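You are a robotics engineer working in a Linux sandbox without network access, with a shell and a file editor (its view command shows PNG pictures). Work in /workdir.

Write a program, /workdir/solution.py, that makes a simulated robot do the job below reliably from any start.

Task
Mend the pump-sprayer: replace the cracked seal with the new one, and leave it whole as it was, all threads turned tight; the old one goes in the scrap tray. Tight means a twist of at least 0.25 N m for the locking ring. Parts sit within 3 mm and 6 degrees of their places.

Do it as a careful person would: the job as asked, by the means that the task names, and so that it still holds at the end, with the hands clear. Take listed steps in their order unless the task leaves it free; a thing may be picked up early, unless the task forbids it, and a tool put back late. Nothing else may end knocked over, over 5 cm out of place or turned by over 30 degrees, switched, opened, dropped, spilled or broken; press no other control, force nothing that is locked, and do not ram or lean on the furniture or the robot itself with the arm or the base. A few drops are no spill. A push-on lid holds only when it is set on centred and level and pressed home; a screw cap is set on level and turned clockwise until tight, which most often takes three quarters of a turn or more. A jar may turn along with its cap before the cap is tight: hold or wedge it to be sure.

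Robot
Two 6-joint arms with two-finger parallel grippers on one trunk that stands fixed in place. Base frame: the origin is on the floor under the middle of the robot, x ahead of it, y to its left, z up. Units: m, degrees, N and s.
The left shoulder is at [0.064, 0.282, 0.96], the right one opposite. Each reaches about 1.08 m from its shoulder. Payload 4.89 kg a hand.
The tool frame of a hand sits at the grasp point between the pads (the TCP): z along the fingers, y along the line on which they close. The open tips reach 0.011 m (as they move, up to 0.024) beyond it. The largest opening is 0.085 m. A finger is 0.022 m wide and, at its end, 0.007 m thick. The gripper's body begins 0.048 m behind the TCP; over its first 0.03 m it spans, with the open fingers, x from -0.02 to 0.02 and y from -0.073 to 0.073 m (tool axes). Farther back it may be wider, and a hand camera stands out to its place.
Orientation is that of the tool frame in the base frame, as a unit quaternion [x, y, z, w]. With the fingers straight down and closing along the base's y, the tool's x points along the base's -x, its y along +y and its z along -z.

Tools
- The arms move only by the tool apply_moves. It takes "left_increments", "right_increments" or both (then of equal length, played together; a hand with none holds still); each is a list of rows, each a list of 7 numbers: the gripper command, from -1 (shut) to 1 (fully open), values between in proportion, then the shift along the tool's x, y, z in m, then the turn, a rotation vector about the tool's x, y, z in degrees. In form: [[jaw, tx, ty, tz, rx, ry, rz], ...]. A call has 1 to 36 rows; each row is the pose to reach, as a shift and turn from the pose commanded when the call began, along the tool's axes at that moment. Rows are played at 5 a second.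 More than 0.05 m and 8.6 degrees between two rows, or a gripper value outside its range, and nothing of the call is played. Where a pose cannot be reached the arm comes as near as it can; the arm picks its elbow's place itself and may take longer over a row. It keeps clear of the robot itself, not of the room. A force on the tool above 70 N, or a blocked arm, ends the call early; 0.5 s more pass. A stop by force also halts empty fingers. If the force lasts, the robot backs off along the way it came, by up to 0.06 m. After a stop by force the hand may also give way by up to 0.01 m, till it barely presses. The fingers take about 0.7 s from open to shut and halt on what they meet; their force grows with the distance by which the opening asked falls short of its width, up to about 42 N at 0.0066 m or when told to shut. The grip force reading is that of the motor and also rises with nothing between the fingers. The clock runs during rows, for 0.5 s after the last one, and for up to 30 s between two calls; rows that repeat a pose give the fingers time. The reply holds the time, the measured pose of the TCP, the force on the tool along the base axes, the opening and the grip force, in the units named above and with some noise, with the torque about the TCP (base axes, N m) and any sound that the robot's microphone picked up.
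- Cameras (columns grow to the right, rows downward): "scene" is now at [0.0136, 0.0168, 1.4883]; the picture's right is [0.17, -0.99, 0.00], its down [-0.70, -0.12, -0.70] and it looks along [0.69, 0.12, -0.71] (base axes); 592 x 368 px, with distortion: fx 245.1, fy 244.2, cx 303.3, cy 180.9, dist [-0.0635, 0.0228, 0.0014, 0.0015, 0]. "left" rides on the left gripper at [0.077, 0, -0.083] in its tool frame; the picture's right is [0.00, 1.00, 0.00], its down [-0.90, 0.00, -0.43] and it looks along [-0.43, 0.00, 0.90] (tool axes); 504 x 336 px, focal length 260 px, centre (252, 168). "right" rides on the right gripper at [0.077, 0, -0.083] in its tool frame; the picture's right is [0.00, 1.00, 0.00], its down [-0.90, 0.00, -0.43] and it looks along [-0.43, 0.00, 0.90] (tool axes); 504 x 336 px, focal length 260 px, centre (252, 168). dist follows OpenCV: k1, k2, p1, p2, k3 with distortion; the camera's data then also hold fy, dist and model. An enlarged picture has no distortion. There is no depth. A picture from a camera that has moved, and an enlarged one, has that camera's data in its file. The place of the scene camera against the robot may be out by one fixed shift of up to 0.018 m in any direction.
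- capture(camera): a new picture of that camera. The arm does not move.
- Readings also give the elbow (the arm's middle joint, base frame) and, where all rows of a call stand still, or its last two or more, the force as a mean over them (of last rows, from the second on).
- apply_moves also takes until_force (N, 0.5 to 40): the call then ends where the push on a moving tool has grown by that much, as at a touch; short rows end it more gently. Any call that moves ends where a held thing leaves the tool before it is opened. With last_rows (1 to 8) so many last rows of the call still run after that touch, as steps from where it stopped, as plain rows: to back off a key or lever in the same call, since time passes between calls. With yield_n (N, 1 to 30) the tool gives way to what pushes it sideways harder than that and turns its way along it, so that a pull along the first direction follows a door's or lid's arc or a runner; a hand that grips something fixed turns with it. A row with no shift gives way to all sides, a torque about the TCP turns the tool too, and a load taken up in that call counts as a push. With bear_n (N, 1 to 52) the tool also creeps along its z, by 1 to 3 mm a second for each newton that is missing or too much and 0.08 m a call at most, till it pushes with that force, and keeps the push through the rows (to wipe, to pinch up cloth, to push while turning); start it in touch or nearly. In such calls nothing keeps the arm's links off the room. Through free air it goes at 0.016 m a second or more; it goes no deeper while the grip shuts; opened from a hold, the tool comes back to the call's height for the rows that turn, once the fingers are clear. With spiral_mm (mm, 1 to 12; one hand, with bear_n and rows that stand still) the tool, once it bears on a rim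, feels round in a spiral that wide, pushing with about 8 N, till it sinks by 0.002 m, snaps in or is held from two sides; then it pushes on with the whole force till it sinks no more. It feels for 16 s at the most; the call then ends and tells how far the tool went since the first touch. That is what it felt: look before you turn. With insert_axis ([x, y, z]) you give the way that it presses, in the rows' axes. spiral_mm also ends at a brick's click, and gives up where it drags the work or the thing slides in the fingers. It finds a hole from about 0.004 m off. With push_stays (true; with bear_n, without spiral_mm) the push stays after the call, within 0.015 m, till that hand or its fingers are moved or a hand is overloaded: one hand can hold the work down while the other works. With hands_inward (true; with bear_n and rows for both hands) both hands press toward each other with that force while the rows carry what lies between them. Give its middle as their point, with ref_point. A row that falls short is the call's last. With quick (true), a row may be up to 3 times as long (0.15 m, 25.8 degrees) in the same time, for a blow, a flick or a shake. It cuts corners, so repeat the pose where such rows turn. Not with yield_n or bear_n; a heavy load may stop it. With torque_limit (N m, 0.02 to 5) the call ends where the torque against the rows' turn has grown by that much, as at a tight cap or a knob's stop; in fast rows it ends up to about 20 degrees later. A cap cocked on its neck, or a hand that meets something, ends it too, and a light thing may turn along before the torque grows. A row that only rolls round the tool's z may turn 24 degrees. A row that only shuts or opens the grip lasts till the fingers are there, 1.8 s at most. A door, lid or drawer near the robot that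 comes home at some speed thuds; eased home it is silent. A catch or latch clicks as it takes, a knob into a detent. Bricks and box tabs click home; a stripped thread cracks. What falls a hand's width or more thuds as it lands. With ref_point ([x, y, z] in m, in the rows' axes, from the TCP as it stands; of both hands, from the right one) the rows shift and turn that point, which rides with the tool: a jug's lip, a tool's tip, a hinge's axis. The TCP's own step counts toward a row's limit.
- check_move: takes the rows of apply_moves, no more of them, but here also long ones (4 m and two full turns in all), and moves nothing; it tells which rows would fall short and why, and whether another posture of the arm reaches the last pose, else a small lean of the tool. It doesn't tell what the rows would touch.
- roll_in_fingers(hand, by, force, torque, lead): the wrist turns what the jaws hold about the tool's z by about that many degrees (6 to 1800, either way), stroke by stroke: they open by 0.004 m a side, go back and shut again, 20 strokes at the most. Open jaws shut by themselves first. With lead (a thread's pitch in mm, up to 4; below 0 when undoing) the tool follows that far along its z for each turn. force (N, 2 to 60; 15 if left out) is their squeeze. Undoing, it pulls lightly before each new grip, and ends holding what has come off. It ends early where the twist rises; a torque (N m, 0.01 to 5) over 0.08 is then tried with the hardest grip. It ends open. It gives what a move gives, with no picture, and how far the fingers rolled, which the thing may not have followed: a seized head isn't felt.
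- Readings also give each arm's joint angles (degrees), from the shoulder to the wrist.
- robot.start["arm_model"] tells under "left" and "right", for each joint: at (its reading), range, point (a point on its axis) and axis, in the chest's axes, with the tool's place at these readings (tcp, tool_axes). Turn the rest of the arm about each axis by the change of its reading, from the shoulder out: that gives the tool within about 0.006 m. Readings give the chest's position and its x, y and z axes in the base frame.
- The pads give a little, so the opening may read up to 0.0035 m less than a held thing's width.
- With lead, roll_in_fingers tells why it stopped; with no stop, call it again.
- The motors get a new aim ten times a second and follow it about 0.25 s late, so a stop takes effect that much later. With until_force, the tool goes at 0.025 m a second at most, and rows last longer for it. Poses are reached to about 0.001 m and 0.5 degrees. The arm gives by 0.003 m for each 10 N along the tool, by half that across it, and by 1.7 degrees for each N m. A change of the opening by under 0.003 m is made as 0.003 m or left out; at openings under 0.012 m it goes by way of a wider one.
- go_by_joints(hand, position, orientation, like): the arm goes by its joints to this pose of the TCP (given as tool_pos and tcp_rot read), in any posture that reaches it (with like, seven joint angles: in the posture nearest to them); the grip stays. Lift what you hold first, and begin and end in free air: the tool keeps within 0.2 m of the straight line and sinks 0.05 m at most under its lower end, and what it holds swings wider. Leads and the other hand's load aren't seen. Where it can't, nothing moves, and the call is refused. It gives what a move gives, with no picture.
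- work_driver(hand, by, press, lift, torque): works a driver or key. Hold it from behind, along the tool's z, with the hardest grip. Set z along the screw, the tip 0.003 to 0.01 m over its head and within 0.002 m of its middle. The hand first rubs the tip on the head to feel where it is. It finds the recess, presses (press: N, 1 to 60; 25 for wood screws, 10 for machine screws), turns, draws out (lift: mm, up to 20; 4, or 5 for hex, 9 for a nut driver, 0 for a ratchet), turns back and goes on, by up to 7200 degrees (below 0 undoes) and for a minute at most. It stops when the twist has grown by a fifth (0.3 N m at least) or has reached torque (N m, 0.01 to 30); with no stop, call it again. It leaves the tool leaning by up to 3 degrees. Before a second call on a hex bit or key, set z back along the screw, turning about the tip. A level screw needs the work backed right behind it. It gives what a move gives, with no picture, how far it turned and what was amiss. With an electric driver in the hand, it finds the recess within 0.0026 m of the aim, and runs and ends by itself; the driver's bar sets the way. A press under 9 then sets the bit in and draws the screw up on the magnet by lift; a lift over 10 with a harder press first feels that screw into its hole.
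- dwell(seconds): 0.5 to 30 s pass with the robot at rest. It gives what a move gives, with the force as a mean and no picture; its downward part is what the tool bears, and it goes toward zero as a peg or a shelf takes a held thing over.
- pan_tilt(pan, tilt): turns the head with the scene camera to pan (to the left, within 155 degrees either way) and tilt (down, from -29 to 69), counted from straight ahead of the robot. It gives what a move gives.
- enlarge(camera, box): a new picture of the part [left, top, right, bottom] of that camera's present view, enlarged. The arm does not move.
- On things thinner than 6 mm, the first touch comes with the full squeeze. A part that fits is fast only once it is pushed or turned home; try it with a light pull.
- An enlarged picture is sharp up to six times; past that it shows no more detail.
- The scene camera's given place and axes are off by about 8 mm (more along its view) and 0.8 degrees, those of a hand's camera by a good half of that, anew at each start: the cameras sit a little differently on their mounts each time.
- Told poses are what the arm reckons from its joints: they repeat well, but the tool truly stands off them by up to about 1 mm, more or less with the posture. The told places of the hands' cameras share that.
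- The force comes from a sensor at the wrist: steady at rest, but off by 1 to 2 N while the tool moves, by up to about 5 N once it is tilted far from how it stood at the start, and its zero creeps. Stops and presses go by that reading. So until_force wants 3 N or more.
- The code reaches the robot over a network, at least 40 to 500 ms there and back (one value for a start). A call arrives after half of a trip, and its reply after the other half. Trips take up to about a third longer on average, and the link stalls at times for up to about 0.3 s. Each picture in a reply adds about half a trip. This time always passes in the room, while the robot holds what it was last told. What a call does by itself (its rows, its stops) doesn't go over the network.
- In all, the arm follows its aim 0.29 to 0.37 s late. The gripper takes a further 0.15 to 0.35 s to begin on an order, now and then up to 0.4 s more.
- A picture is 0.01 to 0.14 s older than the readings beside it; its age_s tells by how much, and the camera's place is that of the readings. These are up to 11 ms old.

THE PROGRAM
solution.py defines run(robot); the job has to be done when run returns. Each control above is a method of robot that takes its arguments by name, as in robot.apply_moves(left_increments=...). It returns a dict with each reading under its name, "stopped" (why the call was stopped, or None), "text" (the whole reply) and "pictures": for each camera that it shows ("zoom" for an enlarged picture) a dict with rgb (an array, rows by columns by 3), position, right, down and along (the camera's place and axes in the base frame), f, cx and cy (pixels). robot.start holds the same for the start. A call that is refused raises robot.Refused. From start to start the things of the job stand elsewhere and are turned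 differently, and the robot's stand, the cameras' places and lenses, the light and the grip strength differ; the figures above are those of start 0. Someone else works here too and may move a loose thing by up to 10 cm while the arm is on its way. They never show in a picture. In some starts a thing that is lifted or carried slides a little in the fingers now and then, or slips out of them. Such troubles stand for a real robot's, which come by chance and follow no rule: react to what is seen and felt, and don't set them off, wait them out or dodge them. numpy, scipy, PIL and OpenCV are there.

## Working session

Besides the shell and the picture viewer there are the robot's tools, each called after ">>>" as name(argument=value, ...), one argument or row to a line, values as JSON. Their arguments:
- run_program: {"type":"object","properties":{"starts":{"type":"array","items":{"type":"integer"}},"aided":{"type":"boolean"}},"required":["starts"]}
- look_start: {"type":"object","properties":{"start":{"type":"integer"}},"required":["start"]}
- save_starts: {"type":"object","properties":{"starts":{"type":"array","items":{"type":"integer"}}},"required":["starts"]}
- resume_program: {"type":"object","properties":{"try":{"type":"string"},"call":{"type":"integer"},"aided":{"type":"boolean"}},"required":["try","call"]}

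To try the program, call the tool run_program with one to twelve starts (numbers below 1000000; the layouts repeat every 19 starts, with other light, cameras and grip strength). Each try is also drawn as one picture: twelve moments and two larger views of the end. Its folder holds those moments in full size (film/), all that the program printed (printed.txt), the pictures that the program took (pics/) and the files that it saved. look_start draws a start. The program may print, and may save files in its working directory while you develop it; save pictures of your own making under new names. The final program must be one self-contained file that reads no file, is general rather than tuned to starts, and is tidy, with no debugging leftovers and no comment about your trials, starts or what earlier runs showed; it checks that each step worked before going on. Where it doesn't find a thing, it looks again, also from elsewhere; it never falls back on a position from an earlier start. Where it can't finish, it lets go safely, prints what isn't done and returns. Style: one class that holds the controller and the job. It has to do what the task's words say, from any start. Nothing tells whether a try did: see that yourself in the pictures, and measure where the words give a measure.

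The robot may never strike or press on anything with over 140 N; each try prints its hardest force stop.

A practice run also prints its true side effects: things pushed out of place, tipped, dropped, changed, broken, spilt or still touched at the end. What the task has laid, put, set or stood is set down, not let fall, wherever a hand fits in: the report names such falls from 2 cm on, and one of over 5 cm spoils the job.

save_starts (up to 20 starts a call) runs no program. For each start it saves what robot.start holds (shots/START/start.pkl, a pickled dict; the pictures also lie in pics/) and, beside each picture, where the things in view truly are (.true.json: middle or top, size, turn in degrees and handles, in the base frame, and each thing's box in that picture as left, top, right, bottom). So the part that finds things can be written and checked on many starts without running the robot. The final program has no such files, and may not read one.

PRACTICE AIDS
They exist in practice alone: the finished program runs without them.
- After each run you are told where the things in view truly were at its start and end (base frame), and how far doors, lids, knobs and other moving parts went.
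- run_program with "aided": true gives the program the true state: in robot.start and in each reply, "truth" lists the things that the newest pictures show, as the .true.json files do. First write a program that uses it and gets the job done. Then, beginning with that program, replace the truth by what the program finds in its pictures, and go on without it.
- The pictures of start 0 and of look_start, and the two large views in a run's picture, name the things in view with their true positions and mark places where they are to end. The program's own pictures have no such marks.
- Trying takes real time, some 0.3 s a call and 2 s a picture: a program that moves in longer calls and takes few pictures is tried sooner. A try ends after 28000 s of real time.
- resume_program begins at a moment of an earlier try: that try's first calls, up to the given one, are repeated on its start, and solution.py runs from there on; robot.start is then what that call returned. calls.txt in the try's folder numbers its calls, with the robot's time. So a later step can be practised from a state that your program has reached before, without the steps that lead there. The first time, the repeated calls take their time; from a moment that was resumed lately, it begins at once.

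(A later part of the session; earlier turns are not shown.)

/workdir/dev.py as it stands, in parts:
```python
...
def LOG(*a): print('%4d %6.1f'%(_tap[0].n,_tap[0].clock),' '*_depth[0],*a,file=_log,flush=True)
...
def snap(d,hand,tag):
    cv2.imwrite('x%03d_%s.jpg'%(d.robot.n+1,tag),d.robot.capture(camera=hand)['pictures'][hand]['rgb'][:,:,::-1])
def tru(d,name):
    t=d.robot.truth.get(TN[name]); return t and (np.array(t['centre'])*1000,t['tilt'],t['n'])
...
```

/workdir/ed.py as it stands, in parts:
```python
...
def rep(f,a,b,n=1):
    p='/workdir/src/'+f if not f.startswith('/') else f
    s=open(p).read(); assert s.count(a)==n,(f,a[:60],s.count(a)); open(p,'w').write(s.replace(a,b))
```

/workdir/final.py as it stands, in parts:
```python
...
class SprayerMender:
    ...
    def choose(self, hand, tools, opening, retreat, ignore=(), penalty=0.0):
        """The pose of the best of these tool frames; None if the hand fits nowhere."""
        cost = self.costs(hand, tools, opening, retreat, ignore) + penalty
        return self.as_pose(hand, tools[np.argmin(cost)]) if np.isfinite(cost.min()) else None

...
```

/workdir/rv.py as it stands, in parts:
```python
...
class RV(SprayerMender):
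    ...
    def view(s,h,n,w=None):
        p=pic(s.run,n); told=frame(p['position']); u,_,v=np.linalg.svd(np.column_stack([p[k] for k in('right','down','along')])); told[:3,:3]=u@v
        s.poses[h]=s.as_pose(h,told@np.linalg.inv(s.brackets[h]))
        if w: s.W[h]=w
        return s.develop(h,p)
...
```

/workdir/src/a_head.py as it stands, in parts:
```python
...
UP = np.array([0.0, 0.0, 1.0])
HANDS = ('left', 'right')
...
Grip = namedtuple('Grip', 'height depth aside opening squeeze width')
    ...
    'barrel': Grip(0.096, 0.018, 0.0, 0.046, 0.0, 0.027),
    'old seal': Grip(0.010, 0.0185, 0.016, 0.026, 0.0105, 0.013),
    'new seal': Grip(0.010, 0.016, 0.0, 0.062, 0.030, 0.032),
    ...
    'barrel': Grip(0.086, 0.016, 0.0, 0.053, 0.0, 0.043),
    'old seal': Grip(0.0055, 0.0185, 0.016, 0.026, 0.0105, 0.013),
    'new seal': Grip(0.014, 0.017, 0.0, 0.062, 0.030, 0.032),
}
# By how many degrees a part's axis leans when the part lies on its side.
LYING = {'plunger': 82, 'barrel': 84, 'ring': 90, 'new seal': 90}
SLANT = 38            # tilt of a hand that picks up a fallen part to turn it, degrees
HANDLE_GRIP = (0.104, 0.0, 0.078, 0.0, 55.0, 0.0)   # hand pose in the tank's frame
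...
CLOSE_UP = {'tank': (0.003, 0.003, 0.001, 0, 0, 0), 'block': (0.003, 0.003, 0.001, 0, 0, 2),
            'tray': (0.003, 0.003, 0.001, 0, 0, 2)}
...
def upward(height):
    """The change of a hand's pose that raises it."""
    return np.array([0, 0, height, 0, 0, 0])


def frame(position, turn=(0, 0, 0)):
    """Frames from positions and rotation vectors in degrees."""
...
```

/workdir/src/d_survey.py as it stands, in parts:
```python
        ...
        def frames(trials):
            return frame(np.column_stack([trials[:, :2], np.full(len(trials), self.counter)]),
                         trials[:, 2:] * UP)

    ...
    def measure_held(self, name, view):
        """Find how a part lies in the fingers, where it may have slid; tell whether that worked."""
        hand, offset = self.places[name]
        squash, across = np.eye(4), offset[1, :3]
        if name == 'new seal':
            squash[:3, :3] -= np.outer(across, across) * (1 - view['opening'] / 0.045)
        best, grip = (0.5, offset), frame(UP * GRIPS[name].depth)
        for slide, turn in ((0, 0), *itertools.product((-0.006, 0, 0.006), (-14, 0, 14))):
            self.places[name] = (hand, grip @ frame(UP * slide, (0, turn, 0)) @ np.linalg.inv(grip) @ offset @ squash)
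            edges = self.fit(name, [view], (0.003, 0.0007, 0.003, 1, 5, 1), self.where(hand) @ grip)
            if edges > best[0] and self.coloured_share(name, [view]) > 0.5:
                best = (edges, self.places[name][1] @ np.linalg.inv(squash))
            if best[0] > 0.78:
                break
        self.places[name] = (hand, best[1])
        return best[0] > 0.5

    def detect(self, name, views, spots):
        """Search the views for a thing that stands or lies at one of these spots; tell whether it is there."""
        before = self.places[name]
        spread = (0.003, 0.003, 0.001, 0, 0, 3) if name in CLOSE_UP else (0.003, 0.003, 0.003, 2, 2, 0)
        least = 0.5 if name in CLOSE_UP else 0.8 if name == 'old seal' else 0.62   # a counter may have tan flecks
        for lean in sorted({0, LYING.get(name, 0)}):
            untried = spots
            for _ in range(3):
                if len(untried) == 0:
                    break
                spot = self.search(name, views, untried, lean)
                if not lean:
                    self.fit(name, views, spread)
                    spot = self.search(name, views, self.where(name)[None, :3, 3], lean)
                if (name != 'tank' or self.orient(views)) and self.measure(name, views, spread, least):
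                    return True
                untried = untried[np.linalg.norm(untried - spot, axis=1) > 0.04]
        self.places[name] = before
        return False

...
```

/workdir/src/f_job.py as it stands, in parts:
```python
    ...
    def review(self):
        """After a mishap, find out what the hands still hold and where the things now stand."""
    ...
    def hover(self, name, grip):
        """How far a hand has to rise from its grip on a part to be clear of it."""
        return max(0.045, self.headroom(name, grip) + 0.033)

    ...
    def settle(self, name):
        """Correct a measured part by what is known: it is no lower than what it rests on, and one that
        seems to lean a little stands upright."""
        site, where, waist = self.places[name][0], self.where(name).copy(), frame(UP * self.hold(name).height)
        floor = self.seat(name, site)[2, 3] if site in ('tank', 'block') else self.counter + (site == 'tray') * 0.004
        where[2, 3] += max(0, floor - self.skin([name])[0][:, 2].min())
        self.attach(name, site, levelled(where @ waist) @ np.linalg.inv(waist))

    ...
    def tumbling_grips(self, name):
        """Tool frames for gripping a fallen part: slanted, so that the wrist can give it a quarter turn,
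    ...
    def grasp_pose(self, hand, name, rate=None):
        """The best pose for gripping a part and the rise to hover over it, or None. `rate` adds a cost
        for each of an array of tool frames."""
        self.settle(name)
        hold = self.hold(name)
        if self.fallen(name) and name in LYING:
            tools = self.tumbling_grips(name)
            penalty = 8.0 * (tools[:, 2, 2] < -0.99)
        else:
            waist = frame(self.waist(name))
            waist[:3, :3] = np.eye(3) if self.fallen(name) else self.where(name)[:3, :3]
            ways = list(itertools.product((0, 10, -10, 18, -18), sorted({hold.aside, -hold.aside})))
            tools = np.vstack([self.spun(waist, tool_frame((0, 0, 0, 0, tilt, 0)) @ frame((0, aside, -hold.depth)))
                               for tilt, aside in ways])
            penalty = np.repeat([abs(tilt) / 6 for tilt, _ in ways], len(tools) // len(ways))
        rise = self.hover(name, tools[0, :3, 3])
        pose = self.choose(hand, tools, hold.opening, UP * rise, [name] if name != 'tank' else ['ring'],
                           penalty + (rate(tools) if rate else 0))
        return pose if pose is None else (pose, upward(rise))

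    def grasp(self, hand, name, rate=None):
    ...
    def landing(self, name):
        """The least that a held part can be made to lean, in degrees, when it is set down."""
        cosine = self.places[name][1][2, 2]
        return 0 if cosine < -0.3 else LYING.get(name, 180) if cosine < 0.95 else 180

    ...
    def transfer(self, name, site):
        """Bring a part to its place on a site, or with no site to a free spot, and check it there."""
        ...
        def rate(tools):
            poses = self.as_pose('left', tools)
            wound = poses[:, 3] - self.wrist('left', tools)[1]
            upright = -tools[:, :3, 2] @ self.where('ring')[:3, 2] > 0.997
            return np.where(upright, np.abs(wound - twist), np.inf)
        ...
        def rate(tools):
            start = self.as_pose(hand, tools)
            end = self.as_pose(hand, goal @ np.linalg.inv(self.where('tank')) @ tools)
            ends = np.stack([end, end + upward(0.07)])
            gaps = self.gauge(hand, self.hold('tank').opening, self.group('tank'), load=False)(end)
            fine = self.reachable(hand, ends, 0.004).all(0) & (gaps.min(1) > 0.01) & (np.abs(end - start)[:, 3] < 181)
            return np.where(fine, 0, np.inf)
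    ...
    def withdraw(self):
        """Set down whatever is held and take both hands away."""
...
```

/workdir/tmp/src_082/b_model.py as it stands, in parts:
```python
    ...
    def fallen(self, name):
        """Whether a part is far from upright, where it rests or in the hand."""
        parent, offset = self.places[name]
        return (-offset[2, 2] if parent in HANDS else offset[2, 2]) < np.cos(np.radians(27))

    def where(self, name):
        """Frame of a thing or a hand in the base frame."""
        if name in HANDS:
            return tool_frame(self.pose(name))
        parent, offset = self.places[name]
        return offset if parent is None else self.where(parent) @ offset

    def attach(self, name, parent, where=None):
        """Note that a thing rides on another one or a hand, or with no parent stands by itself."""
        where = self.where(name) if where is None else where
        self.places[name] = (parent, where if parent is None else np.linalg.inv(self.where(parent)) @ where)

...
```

```bash
cd /workdir && for r in 023_start3 024_start3 025_start3 026_start17 027_start7 029_start7 030_start7 056_start3; do echo "== $r"; wc -l < runs/$r/log.txt; grep -vE "measure|travel|> " runs/$r/log.txt | tail -14 | cut -c1-170; done
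```

```text
== 023_start3
45
 175  423.2  guarded left free short [ 0.8 -0.1  0.8] z 939.2 F [ 26.4 -13.9   9. ]
 176  423.2  9 (array([466., -32., 928.]), 6, 176) (array([519., -10., 986.]), 2, 176) [ 26.4 -13.9   9. ] [-20.8  10.8   0.8] 43.7 27.1
 177  424.9  Traceback (most recent call last):
  File "solution.py", line 1433, in run
    try: MAIN(d)
         ~~~~^^^
  File "solution.py", line 1452, in MAIN
    st=d.move(h,P+np.r_[out*0.004*k,0,0,0],step=0.002,until_force=25); snap(d,h,'d'); LOG(k,tru(d,'new seal'),tru(d,'tank'),d.read(h,'contact_force'),d.read('right','cont
  File "solution.py", line 1398, in move
    r=super().move(hand,*c,**k)
  File "solution.py", line 727, in move
    raise RuntimeError(f'the {hand} hand was stopped: {stopped}')

 177  424.9  END cpu 1
== 024_start3
17
 149  385.0   guarded right free short [0.4 0.7 0.3] z 989.9 F [-1.3  0.1  0.5]
 153  402.6  guarded left free short [ 0.8 -0.4  0.6] z 939.0 F [-0.3  1.8  1.2]
 155  404.7  g r 57.9 z 926.0 tilt 5 yaw 135.0 | tank tilt 0 F [-0.4  1.6  1.9] T [0.14, 0.17, -0.17] w 44.8 26.7 tcp [480.  -26.6 938.7 193.4  30.2  -0.4]
 156  406.5  guarded left free short [ 0.2 -0.  -2.9] z 939.5 F [-3.3  3.  -4.2]
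 157  406.5  up r 57.7 z 927.0 tilt 5 yaw 135.0 | tank tilt 0 F [-3.3  3.  -4.2] T [0.21, 0.09, -0.13] w 44.8 26.7 tcp [480.5 -26.9 939.5 193.6  29.7  -0.2]
 158  408.8  guarded left free short [ 0.4  1.2 -2.3] z 944.1 F [ -2.5   4.1 -11. ]
 159  408.8  up r 58.4 z 931.0 tilt 5 yaw 135.0 | tank tilt 1 F [ -2.5   4.1 -11. ] T [0.26, 0.26, -0.12] w 44.8 26.5 tcp [480.7 -25.7 944.1 193.7  29.8  -0.1]
 160  411.0  guarded left free short [-0.8  0.9 -0.4] z 950.0 F [ -3.8   8.3 -12.2]
 161  411.0  up r 59.1 z 936.0 tilt 6 yaw 134.0 | tank tilt 3 F [ -3.8   8.3 -12.2] T [0.21, 0.2, 0.06] w 45.1 26.4 tcp [479.5 -26.  950.  194.1  30.1  -0.5]
 161  411.0  END cpu 1
== 025_start3
26
 161  460.2  dwell r 58.3 z 927.0 tilt 5 yaw 135.0 | tank tilt 1 F [ 4.7 -2.7  2.2] T [-0.17, -0.08, -0.23] w 44.0 24.2 tcp [457.8 -34.8 939.3 194.8  30.4   0.7]
 163  486.1  dwell r 58.7 z 926.0 tilt 5 yaw 135.0 | tank tilt 0 F [ 1.4 -2.1  1.6] T [-0.18, -0.14, -0.16] w 44.0 23.7 tcp [457.6 -34.6 939.2 194.7  30.4   0.7]
 165  512.0  dwell r 57.8 z 926.0 tilt 6 yaw 136.0 | tank tilt 0 F [ 2.7 -0.8  1.3] T [-0.06, 0.09, -0.28] w 44.0 24.1 tcp [457.5 -34.4 939.  194.7  30.4   0.7]
 167  516.0  back r 55.6 z 926.0 tilt 7 yaw 135.0 | tank tilt 2 F [-13.2   3.5   3.2] T [-0.05, 0.06, -0.41] w 44.8 26.2 tcp [475.6 -27.  938.1 194.   29.6  -0.2]
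 169  518.0  radial8 r 57.1 z 926.0 tilt 6 yaw 135.0 | tank tilt 1 F [-14.5   3.    3.4] T [0.36, 0.08, -0.19] w 45.6 26.7 tcp [479.4 -24.  938.5 198.8  29.8   8.3]
 171  520.0  radial-8 r 57.7 z 928.0 tilt 6 yaw 136.0 | tank tilt 1 F [-7.1 12.7  1.1] T [-0.77, -0.15, 0.04] w 45.1 27.2 tcp [483.3 -26.5 937.3 191.9  29.8  -6.9]
 173  521.8  radial0 r 57.9 z 926.0 tilt 5 yaw 135.0 | tank tilt 1 F [-1.9 13.2  0.6] T [0.16, -0.01, 0.01] w 45.1 26.6 tcp [482.4 -26.  937.2 193.4  30.1  -2.5]
 175  523.6  vertical8 r 56.9 z 926.0 tilt 6 yaw 136.0 | tank tilt 1 F [-4.9  8.5 -0.4] T [0.2, 0.23, -0.55] w 44.8 26.5 tcp [479.1 -30.  937.6 201.   29.8   0.3]
 177  525.6  vertical-8 r 57.9 z 927.0 tilt 5 yaw 135.0 | tank tilt 0 F [-5.9  9.  -0.7] T [0.03, 0.05, 0.51] w 44.8 25.8 tcp [480.4 -24.8 938.3 188.9  30.2   0.5]
 179  527.4  vertical0 r 57.4 z 926.0 tilt 6 yaw 136.0 | tank tilt 1 F [-7.6  8.7 -2.9] T [-0.2, 0.12, -0.42] w 44.8 26.0 tcp [479.8 -27.7 938.1 193.1  29.9   0. ]
 181  529.2  tangential8 r 57.3 z 926.0 tilt 6 yaw 135.0 | tank tilt 1 F [-6.6  9.4  0.9] T [-0.36, 0.06, -0.39] w 44.8 25.9 tcp [478.3 -28.2 936.6 194.6  37.6  -0. ]
 183  531.2  tangential-8 r 58.0 z 926.0 tilt 5 yaw 135.0 | tank tilt 0 F [-7.5  6.7 -0.7] T [-0.27, -0.08, -0.3] w 44.8 26.2 tcp [481.9 -26.4 939.8 194.4  22.3   0. ]
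 185  533.0  tangential0 r 57.1 z 926.0 tilt 6 yaw 135.0 | tank tilt 0 F [-4.5  7.7  0.7] T [0.02, 0.18, -0.12] w 44.8 25.9 tcp [481.3 -26.9 938.3 194.9  30.   -0.1]
 185  533.0  END cpu 1
== 026_start17
9
   2    1.3  {'name': 'new seal', 'centre': [0.59, -0.135, 0.92], 'size': [0.045, 0.045, 0.014], 'yaw': 149.0, 'tilt': 10, 'foot_top_z': [0.908, 0.932], 'n': 2} {'name': 
   4    4.6  {'name': 'new seal', 'centre': [0.59, -0.135, 0.92], 'size': [0.045, 0.045, 0.014], 'yaw': 149.0, 'tilt': 10, 'foot_top_z': [0.908, 0.932], 'n': 4} {'name': 
   6    9.8  {'name': 'new seal', 'centre': [0.59, -0.135, 0.92], 'size': [0.045, 0.045, 0.014], 'yaw': 149.0, 'tilt': 10, 'foot_top_z': [0.908, 0.932], 'n': 6} {'name': 
   8   19.1  {'name': 'new seal', 'centre': [0.59, -0.135, 0.92], 'size': [0.045, 0.045, 0.014], 'yaw': 149.0, 'tilt': 10, 'foot_top_z': [0.908, 0.932], 'n': 8} {'name': 
  10   36.4  {'name': 'new seal', 'centre': [0.59, -0.135, 0.92], 'size': [0.045, 0.045, 0.014], 'yaw': 149.0, 'tilt': 10, 'foot_top_z': [0.908, 0.932], 'n': 10} {'name':
  12   67.7  {'name': 'new seal', 'centre': [0.59, -0.135, 0.92], 'size': [0.045, 0.045, 0.014], 'yaw': 149.0, 'tilt': 10, 'foot_top_z': [0.908, 0.932], 'n': 12} {'name':
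  14   99.0  {'name': 'new seal', 'centre': [0.59, -0.135, 0.92], 'size': [0.045, 0.045, 0.014], 'yaw': 149.0, 'tilt': 10, 'foot_top_z': [0.908, 0.932], 'n': 14} {'name':
  16  130.3  {'name': 'new seal', 'centre': [0.59, -0.135, 0.92], 'size': [0.045, 0.045, 0.014], 'yaw': 149.0, 'tilt': 10, 'foot_top_z': [0.908, 0.932], 'n': 16} {'name':
  16  130.3  END cpu 1
== 027_start7
304
 153  461.5     RAISE grasp RuntimeError('the left hand cannot get at the old seal')
 153  461.5    RAISE take RuntimeError('the left hand cannot get at the old seal')
 170  520.8     RAISE grasp RuntimeError('the right hand cannot get at the old seal')
 170  520.8    RAISE take RuntimeError('the right hand cannot get at the old seal')
 183  554.2     RAISE grasp RuntimeError('the right hand cannot get at the old seal')
 183  554.2    RAISE take RuntimeError('the right hand cannot get at the old seal')
 196  587.4     RAISE grasp RuntimeError('the right hand cannot get at the old seal')
 196  587.4    RAISE take RuntimeError('the right hand cannot get at the old seal')
 209  619.9     RAISE grasp RuntimeError('the right hand cannot get at the old seal')
 209  619.9    RAISE take RuntimeError('the right hand cannot get at the old seal')
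 222  652.0     RAISE grasp RuntimeError('the right hand cannot get at the old seal')
 222  652.0    RAISE take RuntimeError('the right hand cannot get at the old seal')
 222  652.0   RAISE transfer RuntimeError('the right hand cannot get at the old seal')
 224  655.1  END cpu 129
== 029_start7
13
  49  172.5   guarded right free short [ 0.5 -0.7  0.4] z 1031.5 F [ 1.9 -0.7 -2. ]
  52  179.1   guarded right free short [0.1 0.  0. ] z 990.2 F [ 2.3 -0.8 -2. ]
  56  191.3  guarded left free short [ 0.6 -0.6  0.7] z 978.4 F [ 0.3 -0.2  1.8]
  57  195.1  guarded left free short [ 0.2 -0.1 -0.5] z 933.1 F [0.4 0.2 2. ]
  72  213.8  END cpu 1
== 030_start7
9
  49  170.0  guarded right stop short [-0.2 -0.1 11.3] z 1145.3 F [ 0.1 -0.4  0.6]
  51  178.4  guarded left free short [ 0.5  0.2 -0.2] z 975.4 F [ 0.8 -0.6  1.8]
  52  182.2  guarded left free short [-0.2 -0.3  0.2] z 933.4 F [ 0.5 -0.2  2.1]
  75  214.3  END cpu 1
== 056_start3
62
  67  180.2  Traceback (most recent call last):
  File "solution.py", line 1630, in run
    try: MAIN(d)
         ~~~~^^^
  File "solution.py", line 1659, in MAIN
    d.move('right',R-back); rec(d,'after')
    ~~~~~~^^^^^^^^^^^^^^^^
  File "solution.py", line 1593, in move
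    r=super().move(hand,*c,**k)
  File "solution.py", line 784, in move
    raise RuntimeError(f'the {hand} hand fell short of its aim')
RuntimeError: the right hand fell short of its aim

  67  180.2  END cpu 60 mem 320
```

```bash
cd /workdir && ls; for f in *.sh; do echo "== $f"; cat $f; done; echo; wc tmp/sab.py; cut -c1-220 tmp/sab.py | head -60; cat ed.py; ls runs/085_start474/*.pkl
```

```text
dev.py
e1.py
e10.py
e2.py
e3.py
e4.py
e5.py
e6.py
e7.py
e8.py
e9.py
ed.py
final.py
lg.sh
lib.py
mk.sh
mkres.py
mock.py
pics
rect.py
runs
rv.py
sheet.py
shots
solution.py
src
start0
sv.py
t_cal.py
t_cal2.py
t_carve.py
t_col.py
t_crop.py
t_dbg.py
t_dim.py
t_fit.py
t_map.py
tmp
truths.py
vt.py
== lg.sh
#!/bin/bash
# lg.sh run from_call to_call
awk -v a=${2:-0} -v b=${3:-9999} '$1+0>=a && $1+0<=b' runs/$1/log.txt | grep -vE "> (steady|release|let_go|detect)" | sed 's/ truetilt/ tt/; s/measure //; s/  */ /g' | cut -c1-${4:-200}
== mk.sh
#!/bin/bash
# mk.sh [dev [extra.py]] : build solution.py
cd /workdir; cat src/[a-z]_*.py > final.py
if [ "$1" = dev ]; then cat final.py dev.py $2 > solution.py; else cp final.py solution.py; fi
python3 -c "import ast;ast.parse(open('solution.py').read())"; wc -l final.py

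  21   75 1385 tmp/sab.py
_sd=Dev.set_down
def _sab(s,hand,name,site):
    if not hasattr(s,'rng'):
        s.rng=np.random.default_rng(int(s.where('block')[0,3]*1e6)+SEED)
        s.sab=[CASES[i] for i in s.rng.permutation(len(CASES))[:NSAB]]; LOG('SAB',s.sab); print('SAB',s.sab)
    if (name,site) in s.sab and not s.fallen(name):
        s.sab.remove((name,site))
        spot=s.spots(0.1,(s.where('tank')[:3,3]+s.where('block')[:3,3])/2,0.15); others=cKDTree(s.skin([n for n in s.places if n not in s.held(hand)])[0][:,:2])
        spot=spot[others.query(spot[:,:2])[0]>0.055]
        for _ in range(50):
            p=spot[s.rng.integers(len(spot))]; low=s.pose(hand)[2]-s.skin([name])[0][:,2].min()
            goal=np.r_[p[:2],s.counter+low+DROP,s.rng.uniform(90,220),s.rng.uniform(*TILT[name]),0]
            if s.reachable(hand,goal) and s.route(hand,goal): break
        s.travel(hand,goal); s.grip(hand,0.08)
        s.readings=s.robot.dwell(seconds=1.5); s.move(hand,goal+upward(0.1)); snap(s,'scene','drop'); LOG('DROPPED',name,tru(s,name)); print('dropped',name,tru(s,name))
        raise RuntimeError('sabotage')
    return _sd(s,hand,name,site)
Dev.set_down=_sab
CASES=[('plunger', 'block'), ('ring', None), ('barrel', 'block'), ('barrel', 'tank'), ('ring', 'tank'), ('plunger', 'tank')]
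TILT={'plunger':(10,25),'barrel':(10,25),'ring':(-60,-50),'new seal':(-60,-50)}
SEED=5; NSAB=2; DROP=0.06
import sys
def rep(f,a,b,n=1):
    p='/workdir/src/'+f if not f.startswith('/') else f
    s=open(p).read(); assert s.count(a)==n,(f,a[:60],s.count(a)); open(p,'w').write(s.replace(a,b))
runs/085_start474/state_033_make_room.pkl
runs/085_start474/state_047_make_room.pkl
runs/085_start474/state_047_transfer.pkl
runs/085_start474/state_071_transfer.pkl
runs/085_start474/state_115_transfer.pkl
runs/085_start474/state_143_transfer.pkl
```

```bash
cd /workdir && cat mkres.py; grep -n "LYING\|fallen\|FALLEN" src/*.py | cut -c1-190; ls runs/085_start474/pics | sed -n '60,100p' | tr '\n' ' '
```

```text
"""mkres.py run call extra.py : build a solution.py that restores the state saved at that call and runs extra's MAIN."""
import sys,glob,pickle,zlib,base64,subprocess,json,numpy as np
run,n,extra=sys.argv[1:4]
st=pickle.load(open(sorted(glob.glob(f'runs/{run}/state_{int(n):03d}_*.pkl'))[-1],'rb')); st.pop('poses',None)
if 'lenses' not in st:
    st['lenses']={}
    for h in ('left','right'):
        j=json.load(open(f'runs/{run}/pics/000_{h}.json')); st['lenses'][h]={'f':j['f'],'centre':(j['cx'],j['cy']),'size':np.array([504,336])}
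blob=base64.b64encode(zlib.compress(pickle.dumps(st))).decode()
open('tmp/res.py','w').write(f"\nimport zlib,base64\nSTATE={blob!r}\nCALL={int(n)}\n"+open(extra).read())
print(subprocess.run(['./mk.sh','dev','tmp/res.py'],capture_output=True,text=True))
src/a_head.py:84:FALLEN_GRIPS = {
src/a_head.py:92:LYING = {'plunger': 82, 'barrel': 84, 'ring': 90, 'new seal': 90}
src/a_head.py:93:SLANT = 38            # tilt of a hand that picks up a fallen part to turn it, degrees
src/b_model.py:53:    def fallen(self, name):
src/d_survey.py:141:        for lean in sorted({0, LYING.get(name, 0)}):
src/f_job.py:198:        return (FALLEN_GRIPS if self.fallen(name) else GRIPS)[name]
src/f_job.py:213:        """Tool frames for gripping a fallen part: slanted, so that the wrist can give it a quarter turn,
src/f_job.py:227:        if self.fallen(name) and name in LYING:
src/f_job.py:232:            waist[:3, :3] = np.eye(3) if self.fallen(name) else self.where(name)[:3, :3]
src/f_job.py:360:        return 0 if cosine < -0.3 else LYING.get(name, 180) if cosine < 0.95 else 180
src/f_job.py:368:            if self.landing(name) and name in LYING:
src/f_job.py:435:        """Take a part, and return the hand that holds it. One that has fallen over is first stood up, a
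src/f_job.py:439:            if not (self.fallen(name) and name in LYING):
110_zoom.png 114_zoom.json 114_zoom.png 124_zoom.json 124_zoom.png 128_zoom.json 128_zoom.png 135_zoom.json 135_zoom.png 138_zoom.json 138_zoom.png 144_zoom.json 144_zoom.png 146_zoom.json 146_zoom.png 150_left.json 150_left.png 154_zoom.json 154_zoom.png 156_zoom.json 156_zoom.png 158_zoom.json 158_zoom.png 160_zoom.json 160_zoom.png 161_zoom.json 161_zoom.png 165_zoom.json 165_zoom.png 166_zoom.json 166_zoom.png 175_zoom.json 175_zoom.png 178_zoom.json 178_zoom.png 181_zoom.json 181_zoom.png 186_zoom.json 186_zoom.png 193_left.json 193_left.png 
```

```bash
cd /workdir && for r in $(ls runs | grep -E "^0(50|55|61|81|82|83|85)_"); do l=$(grep -E "heard: thud|no longer in the hand" runs/$r/log.txt | head -1 | awk '{print $1}'); if [ -n "$l" ]; then echo "$r call $l $(awk -v n=$l '$1+0<=n' runs/$r/log.txt | grep -E '> (transfer|shift_tank)' | tail -1 | cut -c13-) | $(tail -1 runs/$r/printed.txt | cut -c1-50)"; fi; done; ls runs | grep -E "^0(50|55|61|81|82|83|85)_" | wc -l
```

```text
050_start380 call 156  > transfer old seal tray | The sprayer has its new seal and is whole again; t
050_start384 call 193  > transfer old seal tray | Stopped: the right hand cannot get at the old seal
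061_start417 call 186  > transfer new seal tank | Stopped: the new seal does not go into its place. 
085_start474 call 157  > transfer old seal tray | Stopped: the old seal is nowhere to be seen. Not d
80
```

```bash
cd /workdir && for r in $(ls runs | grep -E "^0(50|55|61|81|82|83|85)_"); do for l in $(grep -E "!!.*left the tool" runs/$r/log.txt | awk '{print $1}'); do echo "$r call $l $(awk -v n=$l '$1+0<=n' runs/$r/log.txt | grep -E '> (transfer|shift_tank)' | tail -1 | cut -c13-) $(awk -v n=$l '$1+0==n' runs/$r/log.txt | grep -oE 'heard: [a-z]+|in row [0-9]+|RAISE [a-z_]+' | tr '\n' ' ')"; done; done; for r in 050_start380 050_start384; do echo $r; ./lg.sh $r 148 196 150 | grep -E "old seal on left|!!|grip left" | head -8; done
```

```text
050_start380 call 156  > transfer old seal tray heard: thud in row 1 RAISE set_down in row 1 
050_start380 call 223  > transfer old seal tray in row 1 RAISE take in row 1 
061_start417 call 186  > transfer new seal tank heard: thud in row 10 RAISE set_down in row 10 
061_start417 call 310  > transfer new seal tank in row 5 
061_start422 call 43   > shift_tank in row 8 
081_start432 call 170  > transfer new seal tank in row 4 
082_start458 call 214  > transfer barrel tank in row 6 RAISE take in row 6 RAISE take_upright in row 6 
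085_start474 call 157  > transfer old seal tray heard: thud in row 14 RAISE set_down in row 14 
085_start480 call 69   > shift_tank in row 6 
050_start380
 149 437.0 grip left 0.0105 -> 0.0123 N 7.3 F [-0.6 0.5 1.2]
 151 440.0 old seal on left: ok e0.89 c0.96 at [ 673.1 65.3 1082.8] lean 0.4 moved [ 0.9 0. -1.2] rel [-0.6 15.8 29.8] w 12.3 N 7.2
 156 457.1 !! apply_moves ['heard: thud', 'stopped in row 1 (left hand): the held thing left the tool; the commanded pose is now the measured one']
 177 537.2 grip left 0.0105 -> 0.012 N 3.5 F [-0.2 0.4 0.7]
 179 540.2 old seal on left: ok e0.71 c0.97 at [420.1 113.6 938.1] lean 2.5 moved [-0.2 -0.6 -2.4] rel [ 0.6 -16. 30.1] w 12.0 N 4.0
 182 543.6 old seal on left: ok e0.71 c0.94 at [433.9 126.8 943.1] lean 13.9 moved [-0.8 -0.5 -0.6] rel [ 1.3 -16.6 30.7] w 12.0 N 3.5
 185 547.5 old seal on left: ok e0.74 c0.89 at [434.5 128.4 945.8] lean 2.6 moved [-0.6 0.6 1.3] rel [ 1.6 -16.1 29.2] w 12.0 N 3.8
 188 556.4 grip left 0.026 -> 0.026 N 0.1 F [1.2 0.5 0.7]
050_start384
 153 461.3 grip left 0.046 -> 0.0458 N 0.0 F [-0.2 -0.1 0.1]
 163 481.3 grip left 0.0105 -> 0.0119 N 6.5 F [-1.7 -3.3 0.7]
 165 484.2 old seal on left: ok e0.79 c0.86 at [ 701. 101.6 1082.1] lean 0.8 moved [ 0.2 1.8 -0.5] rel [-2.1 15.6 29.4] w 11.9 N 6.1
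 172 507.4 old seal on left: ok e0.82 c0.93 at [514.5 -48.9 943.9] lean 1.5 moved [ 0. -0.6 0.3] rel [-1.5 15.4 29.1] w 11.9 N 5.9
 175 515.3 grip left 0.026 -> 0.0255 N 0.0 F [-0.3 -0.7 -0.4]
 193 552.4 !! apply_moves ['heard: thud']
 194 574.4 !! apply_moves ['heard: thud, thud, thud, thud']
```

```bash
cd /workdir && cp -r src tmp/src_085 && cat > tmp/p.py <<'EOF'
from ed import rep
rep('a_head.py',"'old seal': Grip(0.010, 0.0185, 0.016, 0.026, 0.0105, 0.013),","'old seal': Grip(0.0078, 0.0207, 0.016, 0.026, 0.0105, 0.013),")
rep('a_head.py',"'old seal': Grip(0.0055, 0.0185, 0.016, 0.026, 0.0105, 0.013),","'old seal': Grip(0.014, 0.017, 0.0, 0.062, 0.030, 0.032),")
rep('a_head.py',"""# By how many degrees a part's axis leans when the part lies on its side.
LYING = {'plunger': 82, 'barrel': 84, 'ring': 90, 'new seal': 90}
""","""# By how many degrees a part's axis leans when the part lies on its side, or is propped on something.
LYING = {'plunger': 82, 'barrel': 84, 'ring': 90, 'old seal': 90, 'new seal': 90}
PROPPED = {'plunger': (68,), 'barrel': (68,), 'ring': (25, 45), 'old seal': (22, 38), 'new seal': (22, 38)}
""")
rep('b_model.py','''        """Whether a part is far from upright, where it rests or in the hand."""
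        parent, offset = self.places[name]
        return (-offset[2, 2] if parent in HANDS else offset[2, 2]) < np.cos(np.radians(27))
''','''        """Whether a part is far from upright, where it rests or in the hand. The old seal will do either
        way up."""
        parent, offset = self.places[name]
        cosine = -offset[2, 2] if parent in HANDS else offset[2, 2]
        return abs(cosine) < np.cos(np.radians(47)) if name == 'old seal' else cosine < np.cos(np.radians(27))
''')
rep('d_survey.py',"""        if name == 'new seal':
            squash""","""        if name.endswith('seal') and view['opening'] > 0.02:
            squash""")
rep('d_survey.py',"""        spread = (0.003, 0.003, 0.001, 0, 0, 3) if name in CLOSE_UP else (0.003, 0.003, 0.003, 2, 2, 0)
        least = 0.5 if name in CLOSE_UP else 0.8 if name == 'old seal' else 0.62   # a counter may have tan flecks
        for lean in sorted({0, LYING.get(name, 0)}):
            untried = spots
""","""        least = 0.5 if name in CLOSE_UP else 0.8 if name == 'old seal' else 0.62   # a counter may have tan flecks
        for lean in (0,) if name in CLOSE_UP else (0, LYING[name], *PROPPED[name]):
            play = 5 if lean in PROPPED.get(name, ()) else 2
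            spread = (0.003, 0.003, 0.001, 0, 0, 3) if name in CLOSE_UP else (0.003, 0.003, 0.003, play, play, 0)
            untried = spots
""")
rep('f_job.py','''        """The best pose for gripping a part and the rise to hover over it, or None. `rate` adds a cost
        for each of an array of tool frames."""
        self.settle(name)
        hold = self.hold(name)
        if self.fallen(name) and name in LYING:
            tools = self.tumbling_grips(name)
            penalty = 8.0 * (tools[:, 2, 2] < -0.99)
        else:
            waist = frame(self.waist(name))
            waist[:3, :3] = np.eye(3) if self.fallen(name) else self.where(name)[:3, :3]
''','''        """The best pose for gripping a part and the rise to hover over it, or None. `rate` adds a cost
        for each of an array of tool frames."""
        self.settle(name)
        hold, waist = self.hold(name), frame(self.waist(name))
        if self.fallen(name):
            tools = self.tumbling_grips(name)
            penalty = 8.0 * (tools[:, 2, 2] < -0.99)
        else:
            axes = self.where(name)[:3, :3]
            waist[:3, :3] = axes if axes[2, 2] > 0 else axes * (1, -1, -1)
''')
rep('f_job.py','''        rise = self.hover(name, tools[0, :3, 3])
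        pose = self.choose(hand, tools, hold.opening, UP * rise, [name] if name != 'tank' else ['ring'],
                           penalty + (rate(tools) if rate else 0))
        return pose if pose is None else (pose, upward(rise))
''','''        rise = waist[:3, 2] * self.hover(name, tools[0, :3, 3])
        pose = self.choose(hand, tools, hold.opening, rise, [name] if name != 'tank' else ['ring'],
                           penalty + (rate(tools) if rate else 0))
        return pose if pose is None else (pose, np.r_[rise, 0, 0, 0])
''')
rep('f_job.py',"""        return 0 if cosine < -0.3 else LYING.get(name, 180) if cosine < 0.95 else 180
""","""        return 0 if cosine < -0.3 else 180 if cosine > (0.3 if name == 'old seal' else 0.95) else LYING[name]
""")
rep('f_job.py',"            if self.landing(name) and name in LYING:","            if self.landing(name) and self.fallen(name):")
rep('f_job.py',"            if not (self.fallen(name) and name in LYING):","            if not self.fallen(name):")
EOF
PYTHONPATH=.:$PYTHONPATH python3 tmp/p.py && cat > tmp/x1.py <<'EOF'
def MAIN(d):
    d.steadying=False; d.openings={'left':0.0105,'right':0.06}
    d.attach('barrel','block',d.where('barrel'))
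    d.attach('old seal',None,frame((0.40,0.11,1.0)))
    d.review()
    d.transfer('old seal','tray')
    snap(d,'scene','end'); LOG(tru(d,'old seal')); d.withdraw()
EOF
python3 mkres.py 085_start474 143 tmp/x1.py | cut -c1-200; sed -n 155,160p runs/085_start474/calls.txt | cut -c1-150
```

```text
CompletedProcess(args=['./mk.sh', 'dev', 'tmp/res.py'], returncode=0, stdout='1683 final.py\n', stderr='')
155 490.5 s apply_moves
156 497.1 s apply_moves
157 501.0 s apply_moves
158 505.9 s apply_moves
159 506.5 s capture
160 510.3 s apply_moves
```

>>> resume_program(
  try="085_start474",
  call=157,
  aided=true,
)

```text
start 474: the program ran to its end; ended at 769 s after 62 calls; force stops 0; side effects: none; picture: runs/086_start474/film.png
truly, at the start (base frame, m): pump sprayer tank middle [0.669, -0.018, 0.985], turned -79.0 degrees; new seal middle [0.53, -0.143, 0.917], turned 132.0 degrees; pump barrel middle [0.668, -0.014, 1.036], turned -79.0 degrees; pump plunger middle [0.668, -0.014, 1.069], turned -79.0 degrees; locking ring middle [0.668, -0.014, 1.061], turned -79.0 degrees; scrap top [0.358, 0.098, 0.914], turned -20.0 degrees; parts block middle [0.462, 0.221, 0.935], turned -45.0 degrees; scrap tray middle [0.358, 0.098, 0.922], turned -20.0 degrees; leaflet middle [0.717, 0.257, 1.043], turned -43.0 degrees
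truly, at the end (base frame, m): pump sprayer tank middle [0.641, -0.013, 0.985], turned -78.0 degrees; new seal middle [0.53, -0.143, 0.917], turned 132.0 degrees; pump barrel middle [0.482, 0.242, 0.967], turned -120.0 degrees; pump plunger middle [0.444, 0.201, 0.964], turned -74.0 degrees; locking ring middle [0.52, 0.065, 0.925], turned 23.0 degrees; cracked seal middle [0.359, 0.098, 0.921], turned 35.0 degrees; scrap top [0.359, 0.098, 0.914], turned -20.0 degrees; parts block middle [0.462, 0.221, 0.935], turned -44.0 degrees
truly, parts that move: sink unit cupboard door turns from 0 (shut) to 94 (open) degrees: 0 at the start, 0 to 0 on the way, 0 at the end
Trying again: the left hand cannot get at the old seal.
```

```bash
cd /workdir && ./lg.sh 086_start474 150 260 190 | grep -vE "travel" | head -70
```

```text
 157 534.1 tank on None: ok e0.65 c0.91 at [638.8 -10. 910.9] lean 0.0 moved [-0.2 0.1 -0.4] err [-1.3 -0.4 0.9] tt 0 yawerr 2.0 p0.65 
 157 534.1 tank on None: ok e0.65 c0.91 at [638.8 -10. 910.9] lean 0.0 moved [-0. 0. 0.] err [-1.3 -0.4 0.9] tt 0 yawerr 2.0 p0.65 
 157 534.1 old seal on tank: FAIL e0.00 c-1.00 at [ 638.8 -10. 1054.2] lean 0.0 moved [0. 0. 0.] err [ 253.8 -126. 130.2] tt 47 rel [ 0. -0. 143.3] 
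 157 534.1 tray on None: ok e0.79 c0.92 at [358.6 97.8 909.9] lean 0.0 moved [0.2 0.5 0.3] err [ 0.6 -0.2 0.4] tt 0 
 157 534.1 old seal on tray: FAIL e0.19 c-1.00 at [358.6 97.8 914.2] lean 0.0 moved [0. 0. 0.] err [-26.4 -18.2 -9.8] tt 47 rel [0. 0. 4.3] 
 157 534.1 old seal on None: FAIL e0.69 c-1.00 at [579.1 -61.7 910.2] lean 0.0 moved [0. 0. 0.] err [ 194.1 -177.7 -13.8] tt 47 
 157 534.1 old seal on None: FAIL e0.51 c-1.00 at [388.3 122.7 910.2] lean 0.0 moved [0. 0. 0.] err [ 3.3 6.7 -13.8] tt 47 
 157 534.1 old seal on None: FAIL e0.51 c-1.00 at [558.1 -66.8 910.2] lean 0.0 moved [0. 0. 0.] err [ 173.1 -182.8 -13.8] tt 47 
 157 534.1 old seal on None: FAIL e0.70 c-1.00 at [573.1 -56.4 932.6] lean 90.0 moved [0. 0. 0.] err [ 193. -167.4 1.6] tt 47 
 157 534.1 old seal on None: FAIL e0.50 c-1.00 at [383.6 108.1 932.6] lean 90.0 moved [0. 0. 0.] err [ 1.6 -1.6 1.6] tt 47 
 157 534.1 old seal on None: FAIL e0.67 c-1.00 at [397.7 177.9 932.6] lean 90.0 moved [0. 0. 0.] err [17.4 67.1 1.6] tt 47 
 157 534.1 old seal on None: FAIL e0.66 c-1.00 at [579.2 -55.7 916.3] lean 22.0 moved [0. 0. 0.] err [ 192.5 -173.7 -8.2] tt 47 
 157 534.1 old seal on None: FAIL e0.49 c-1.00 at [389.2 120. 916.3] lean 22.0 moved [0. 0. 0.] err [ 2.4 5.8 -8.2] tt 47 
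 157 534.1 old seal on None: FAIL e0.60 c-1.00 at [407.4 192.3 916.3] lean 22.0 moved [0. 0. 0.] err [25. 76.3 -8.2] tt 47 
 157 534.1 old seal on None: FAIL e0.70 c-1.00 at [579.5 -54.4 920.2] lean 38.0 moved [0. 0. 0.] err [ 190.5 -172. -5.3] tt 47 
 157 534.1 old seal on None: ok e0.86 c0.87 at [387.5 120.9 926.5] lean 48.3 moved [0.5 4. 6.3] err [0.4 0.1 0.2] tt 47 
 157 534.1 tank on None: ok e0.67 c0.91 at [638.9 -9.6 911. ] lean 0.0 moved [0. 0.3 0. ] err [-1.3 -0. 1. ] tt 0 yawerr 1.8 p0.65 
 157 534.1 ring on tank: FAIL e0.00 c-1.00 at [ 638.9 -9.6 1046.2] lean 0.0 moved [0. 0. 0.] err [118.9 -74.6 136.2] tt 0 rel [ 0. -0. 135.2] 
 157 534.1 ring on None: ok e0.71 c0.81 at [519.9 64.5 910.7] lean 3.0 moved [0.6 0.1 0.5] err [ 0.6 -0.2 0.6] tt 0 
 157 534.1 block on None: ok e0.74 c0.94 at [462.1 221.1 910.3] lean 0.0 moved [ 2.3 1.8 -0.2] err [0.1 0.1 0.3] tt 0 
 157 534.1 tray on None: ok e0.82 c0.95 at [358.2 98. 909.7] lean 0.0 moved [-0.4 0.2 -0.2] err [ 0.2 -0. 0.2] tt 0 
 157 534.1 tank on None: ok e0.65 c0.91 at [638.8 -10. 911. ] lean 0.0 moved [-0.1 -0.3 0. ] err [-1.3 -0.4 1. ] tt 0 yawerr 2.0 p0.65 
 157 534.1 new seal on tank: FAIL e0.00 c-1.00 at [ 638.8 -10. 1054.2] lean 0.0 moved [0. 0. 0.] err [108.8 133. 144.2] tt 0 rel [ 0. -0. 143.2] 
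 157 534.1 new seal on None: ok e0.75 c0.96 at [ 529.7 -143.4 912.4] lean 2.2 moved [0.3 0.3 2.2] err [-0.2 -0.7 2.4] tt 0 
 157 534.1 > transfer old seal tray
 157 534.1 > take_upright old seal
 157 534.1 > take old seal
 157 534.1 > grasp left old seal
 159 581.1 guarded left free short [ 0.5 0.9 -0.8] z 997.0 F [0.1 0.9 0.2]
 160 581.1 old seal on None: ok e0.90 c1.00 at [387.1 121.3 925.9] lean 48.1 moved [-0.4 0.4 -0.6] err [ 0. 0.5 -0.4] tt 47 
 160 581.1 RAISE grasp RuntimeError('the left hand cannot get at the old seal')
 160 581.1 RAISE take RuntimeError('the left hand cannot get at the old seal')
 160 581.1 RAISE take_upright RuntimeError('the left hand cannot get at the old seal')
 160 581.1 > review
 173 615.0 tank on None: ok e0.70 c0.92 at [639.3 -9.3 911.3] lean 0.0 moved [0.5 0.7 0.3] err [-0.8 0.3 1.3] tt 0 yawerr 1.6 p0.65 
 173 615.0 tank on None: ok e0.70 c0.92 at [639.3 -9.3 911.4] lean 0.0 moved [0. 0. 0.1] err [-0.8 0.3 1.4] tt 0 yawerr 1.5 p0.65 
 173 615.0 old seal on tank: FAIL e0.00 c-1.00 at [ 639.3 -9.3 1054.2] lean 0.0 moved [0. 0. 0.] err [ 254.3 -125.3 130.2] tt 47 rel [ 0. -0. 142.8] 
 173 615.0 tray on None: ok e0.84 c0.94 at [358.8 97.9 909.7] lean 0.0 moved [ 0.6 -0. 0.1] err [ 0.8 -0.1 0.2] tt 0 
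 173 615.0 old seal on tray: FAIL e0.16 c-1.00 at [358.8 97.9 914.2] lean 0.0 moved [0. 0. 0.] err [-26.2 -18.1 -9.8] tt 47 rel [-0. -0. 4.5] 
 173 615.0 old seal on None: FAIL e0.50 c-1.00 at [384.9 122.3 910.2] lean 0.0 moved [0. 0. 0.] err [ -0.1 6.3 -13.8] tt 47 
 173 615.0 old seal on None: FAIL e0.62 c-1.00 at [568.9 -49.9 910.2] lean 0.0 moved [0. 0. 0.] err [ 183.9 -165.9 -13.8] tt 47 
 173 615.0 old seal on None: FAIL e0.39 c-1.00 at [397.6 169.3 910.2] lean 0.0 moved [0. 0. 0.] err [ 12.6 53.3 -13.8] tt 47 
 173 615.0 old seal on None: FAIL e0.61 c-1.00 at [565.7 -44.6 932.6] lean 90.0 moved [0. 0. 0.] err [ 187.7 -160.9 1.6] tt 47 
 173 615.0 old seal on None: FAIL e0.53 c-1.00 at [384. 107.5 932.6] lean 90.0 moved [0. 0. 0.] err [ 2. -2.2 1.6] tt 47 
 173 615.0 old seal on None: FAIL e0.69 c-1.00 at [399.5 177.8 932.6] lean 90.0 moved [0. 0. 0.] err [19.1 67. 1.6] tt 47 
 173 615.0 old seal on None: FAIL e0.49 c-1.00 at [389.7 120.7 916.3] lean 22.0 moved [0. 0. 0.] err [ 2.9 6.6 -8.2] tt 47 
 173 615.0 old seal on None: FAIL e0.47 c-1.00 at [554.8 -54.5 916.3] lean 22.0 moved [0. 0. 0.] err [ 170.3 -173.1 -8.2] tt 47 
 173 615.0 old seal on None: FAIL e0.63 c-1.00 at [409.3 193. 916.3] lean 22.0 moved [0. 0. 0.] err [26.9 76.9 -8.2] tt 47 
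 173 615.0 old seal on None: FAIL e0.60 c-1.00 at [389.8 115.5 920.2] lean 38.0 moved [0. 0. 0.] err [ 0.7 -1.8 -5.3] tt 47 
 173 615.0 old seal on None: FAIL e0.64 c-1.00 at [564.3 -45.3 920.2] lean 38.0 moved [0. 0. 0.] err [ 183.2 -163.1 -5.3] tt 47 
 173 615.0 old seal on None: FAIL e0.69 c-1.00 at [403.6 184.1 920.2] lean 38.0 moved [0. 0. 0.] err [22.2 70.4 -5.3] tt 47 
 173 615.0 > find old seal
 177 645.8 tank on None: ok e0.76 c0.92 at [639.4 -9. 911.3] lean 0.0 moved [ 0.1 0.3 -0.1] err [-0.8 0.6 1.3] tt 0 yawerr 1.4 p0.67 
 177 645.8 old seal on tank: FAIL e0.00 c-1.00 at [ 639.4 -9. 1054.2] lean 0.0 moved [0. 0. 0.] err [ 254.4 -125. 130.2] tt 47 rel [ -0. 0. 142.9] 
 177 645.8 tray on None: ok e0.83 c0.96 at [358.1 98.3 910.1] lean 0.0 moved [-0.6 0.4 0.4] err [0.1 0.3 0.6] tt 0 
 177 645.8 old seal on tray: FAIL e0.13 c-1.00 at [358.1 98.3 914.2] lean 0.0 moved [0. 0. 0.] err [-26.9 -17.7 -9.8] tt 47 rel [-0. 0. 4.1] 
 177 645.8 old seal on None: FAIL e0.52 c-1.00 at [389.3 119.9 910.2] lean 0.0 moved [0. 0. 0.] err [ 4.3 3.9 -13.8] tt 47 
 177 645.8 old seal on None: FAIL e0.40 c-1.00 at [396.2 168.3 910.2] lean 0.0 moved [0. 0. 0.] err [ 11.2 52.3 -13.8] tt 47 
 177 645.8 old seal on None: FAIL e0.69 c-1.00 at [419.5 194. 910.2] lean 0.0 moved [0. 0. 0.] err [ 34.5 78. -13.8] tt 47 
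 177 645.8 old seal on None: FAIL e0.64 c-1.00 at [388.4 124.8 932.6] lean 90.0 moved [0. 0. 0.] err [1.6 2. 1.6] tt 47 
 177 645.8 old seal on None: FAIL e0.66 c-1.00 at [405.4 175.9 932.6] lean 90.0 moved [0. 0. 0.] err [25. 65.1 1.6] tt 47 
 177 645.8 old seal on None: FAIL e0.28 c-1.00 at [417.4 -15.8 932.6] lean 90.0 moved [0. 0. 0.] err [ 26.4 -135.4 1.6] tt 47 
 177 645.8 old seal on None: FAIL e0.60 c-1.00 at [382.8 112. 916.3] lean 22.0 moved [0. 0. 0.] err [-1.8 -6.6 -8.2] tt 47 
 177 645.8 old seal on None: FAIL e0.35 c-1.00 at [398. 165.8 916.3] lean 22.0 moved [0. 0. 0.] err [11.4 51.9 -8.2] tt 47 
 177 645.8 old seal on None: FAIL e0.59 c-1.00 at [401.7 197.1 916.3] lean 22.0 moved [0. 0. 0.] err [19.3 80.5 -8.2] tt 47 
 177 645.8 old seal on None: FAIL e0.74 c-1.00 at [389.1 115.4 920.2] lean 38.0 moved [0. 0. 0.] err [ 1.5 -4. -5.3] tt 47 
 177 645.8 old seal on None: FAIL e0.53 c-1.00 at [395.7 186.2 920.2] lean 38.0 moved [0. 0. 0.] err [13.2 73.6 -5.3] tt 47 
 177 645.8 old seal on None: FAIL e0.18 c-1.00 at [412.4 -24.9 920.2] lean 38.0 moved [0. 0. 0.] err [ 23.1 -141.1 -5.3] tt 47 
 179 659.6 tank on None: ok e0.75 c0.92 at [639.9 -9. 911.1] lean 0.0 moved [ 0.5 -0. -0.2] err [-0.3 0.6 1.1] tt 0 yawerr 1.2 p0.66 
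 179 659.6 old seal on tank: FAIL e0.00 c-1.00 at [ 639.9 -9. 1054.2] lean 0.0 moved [0. 0. 0.] err [ 254.9 -125. 130.2] tt 47 rel [ -0. 0. 143.1] 
```

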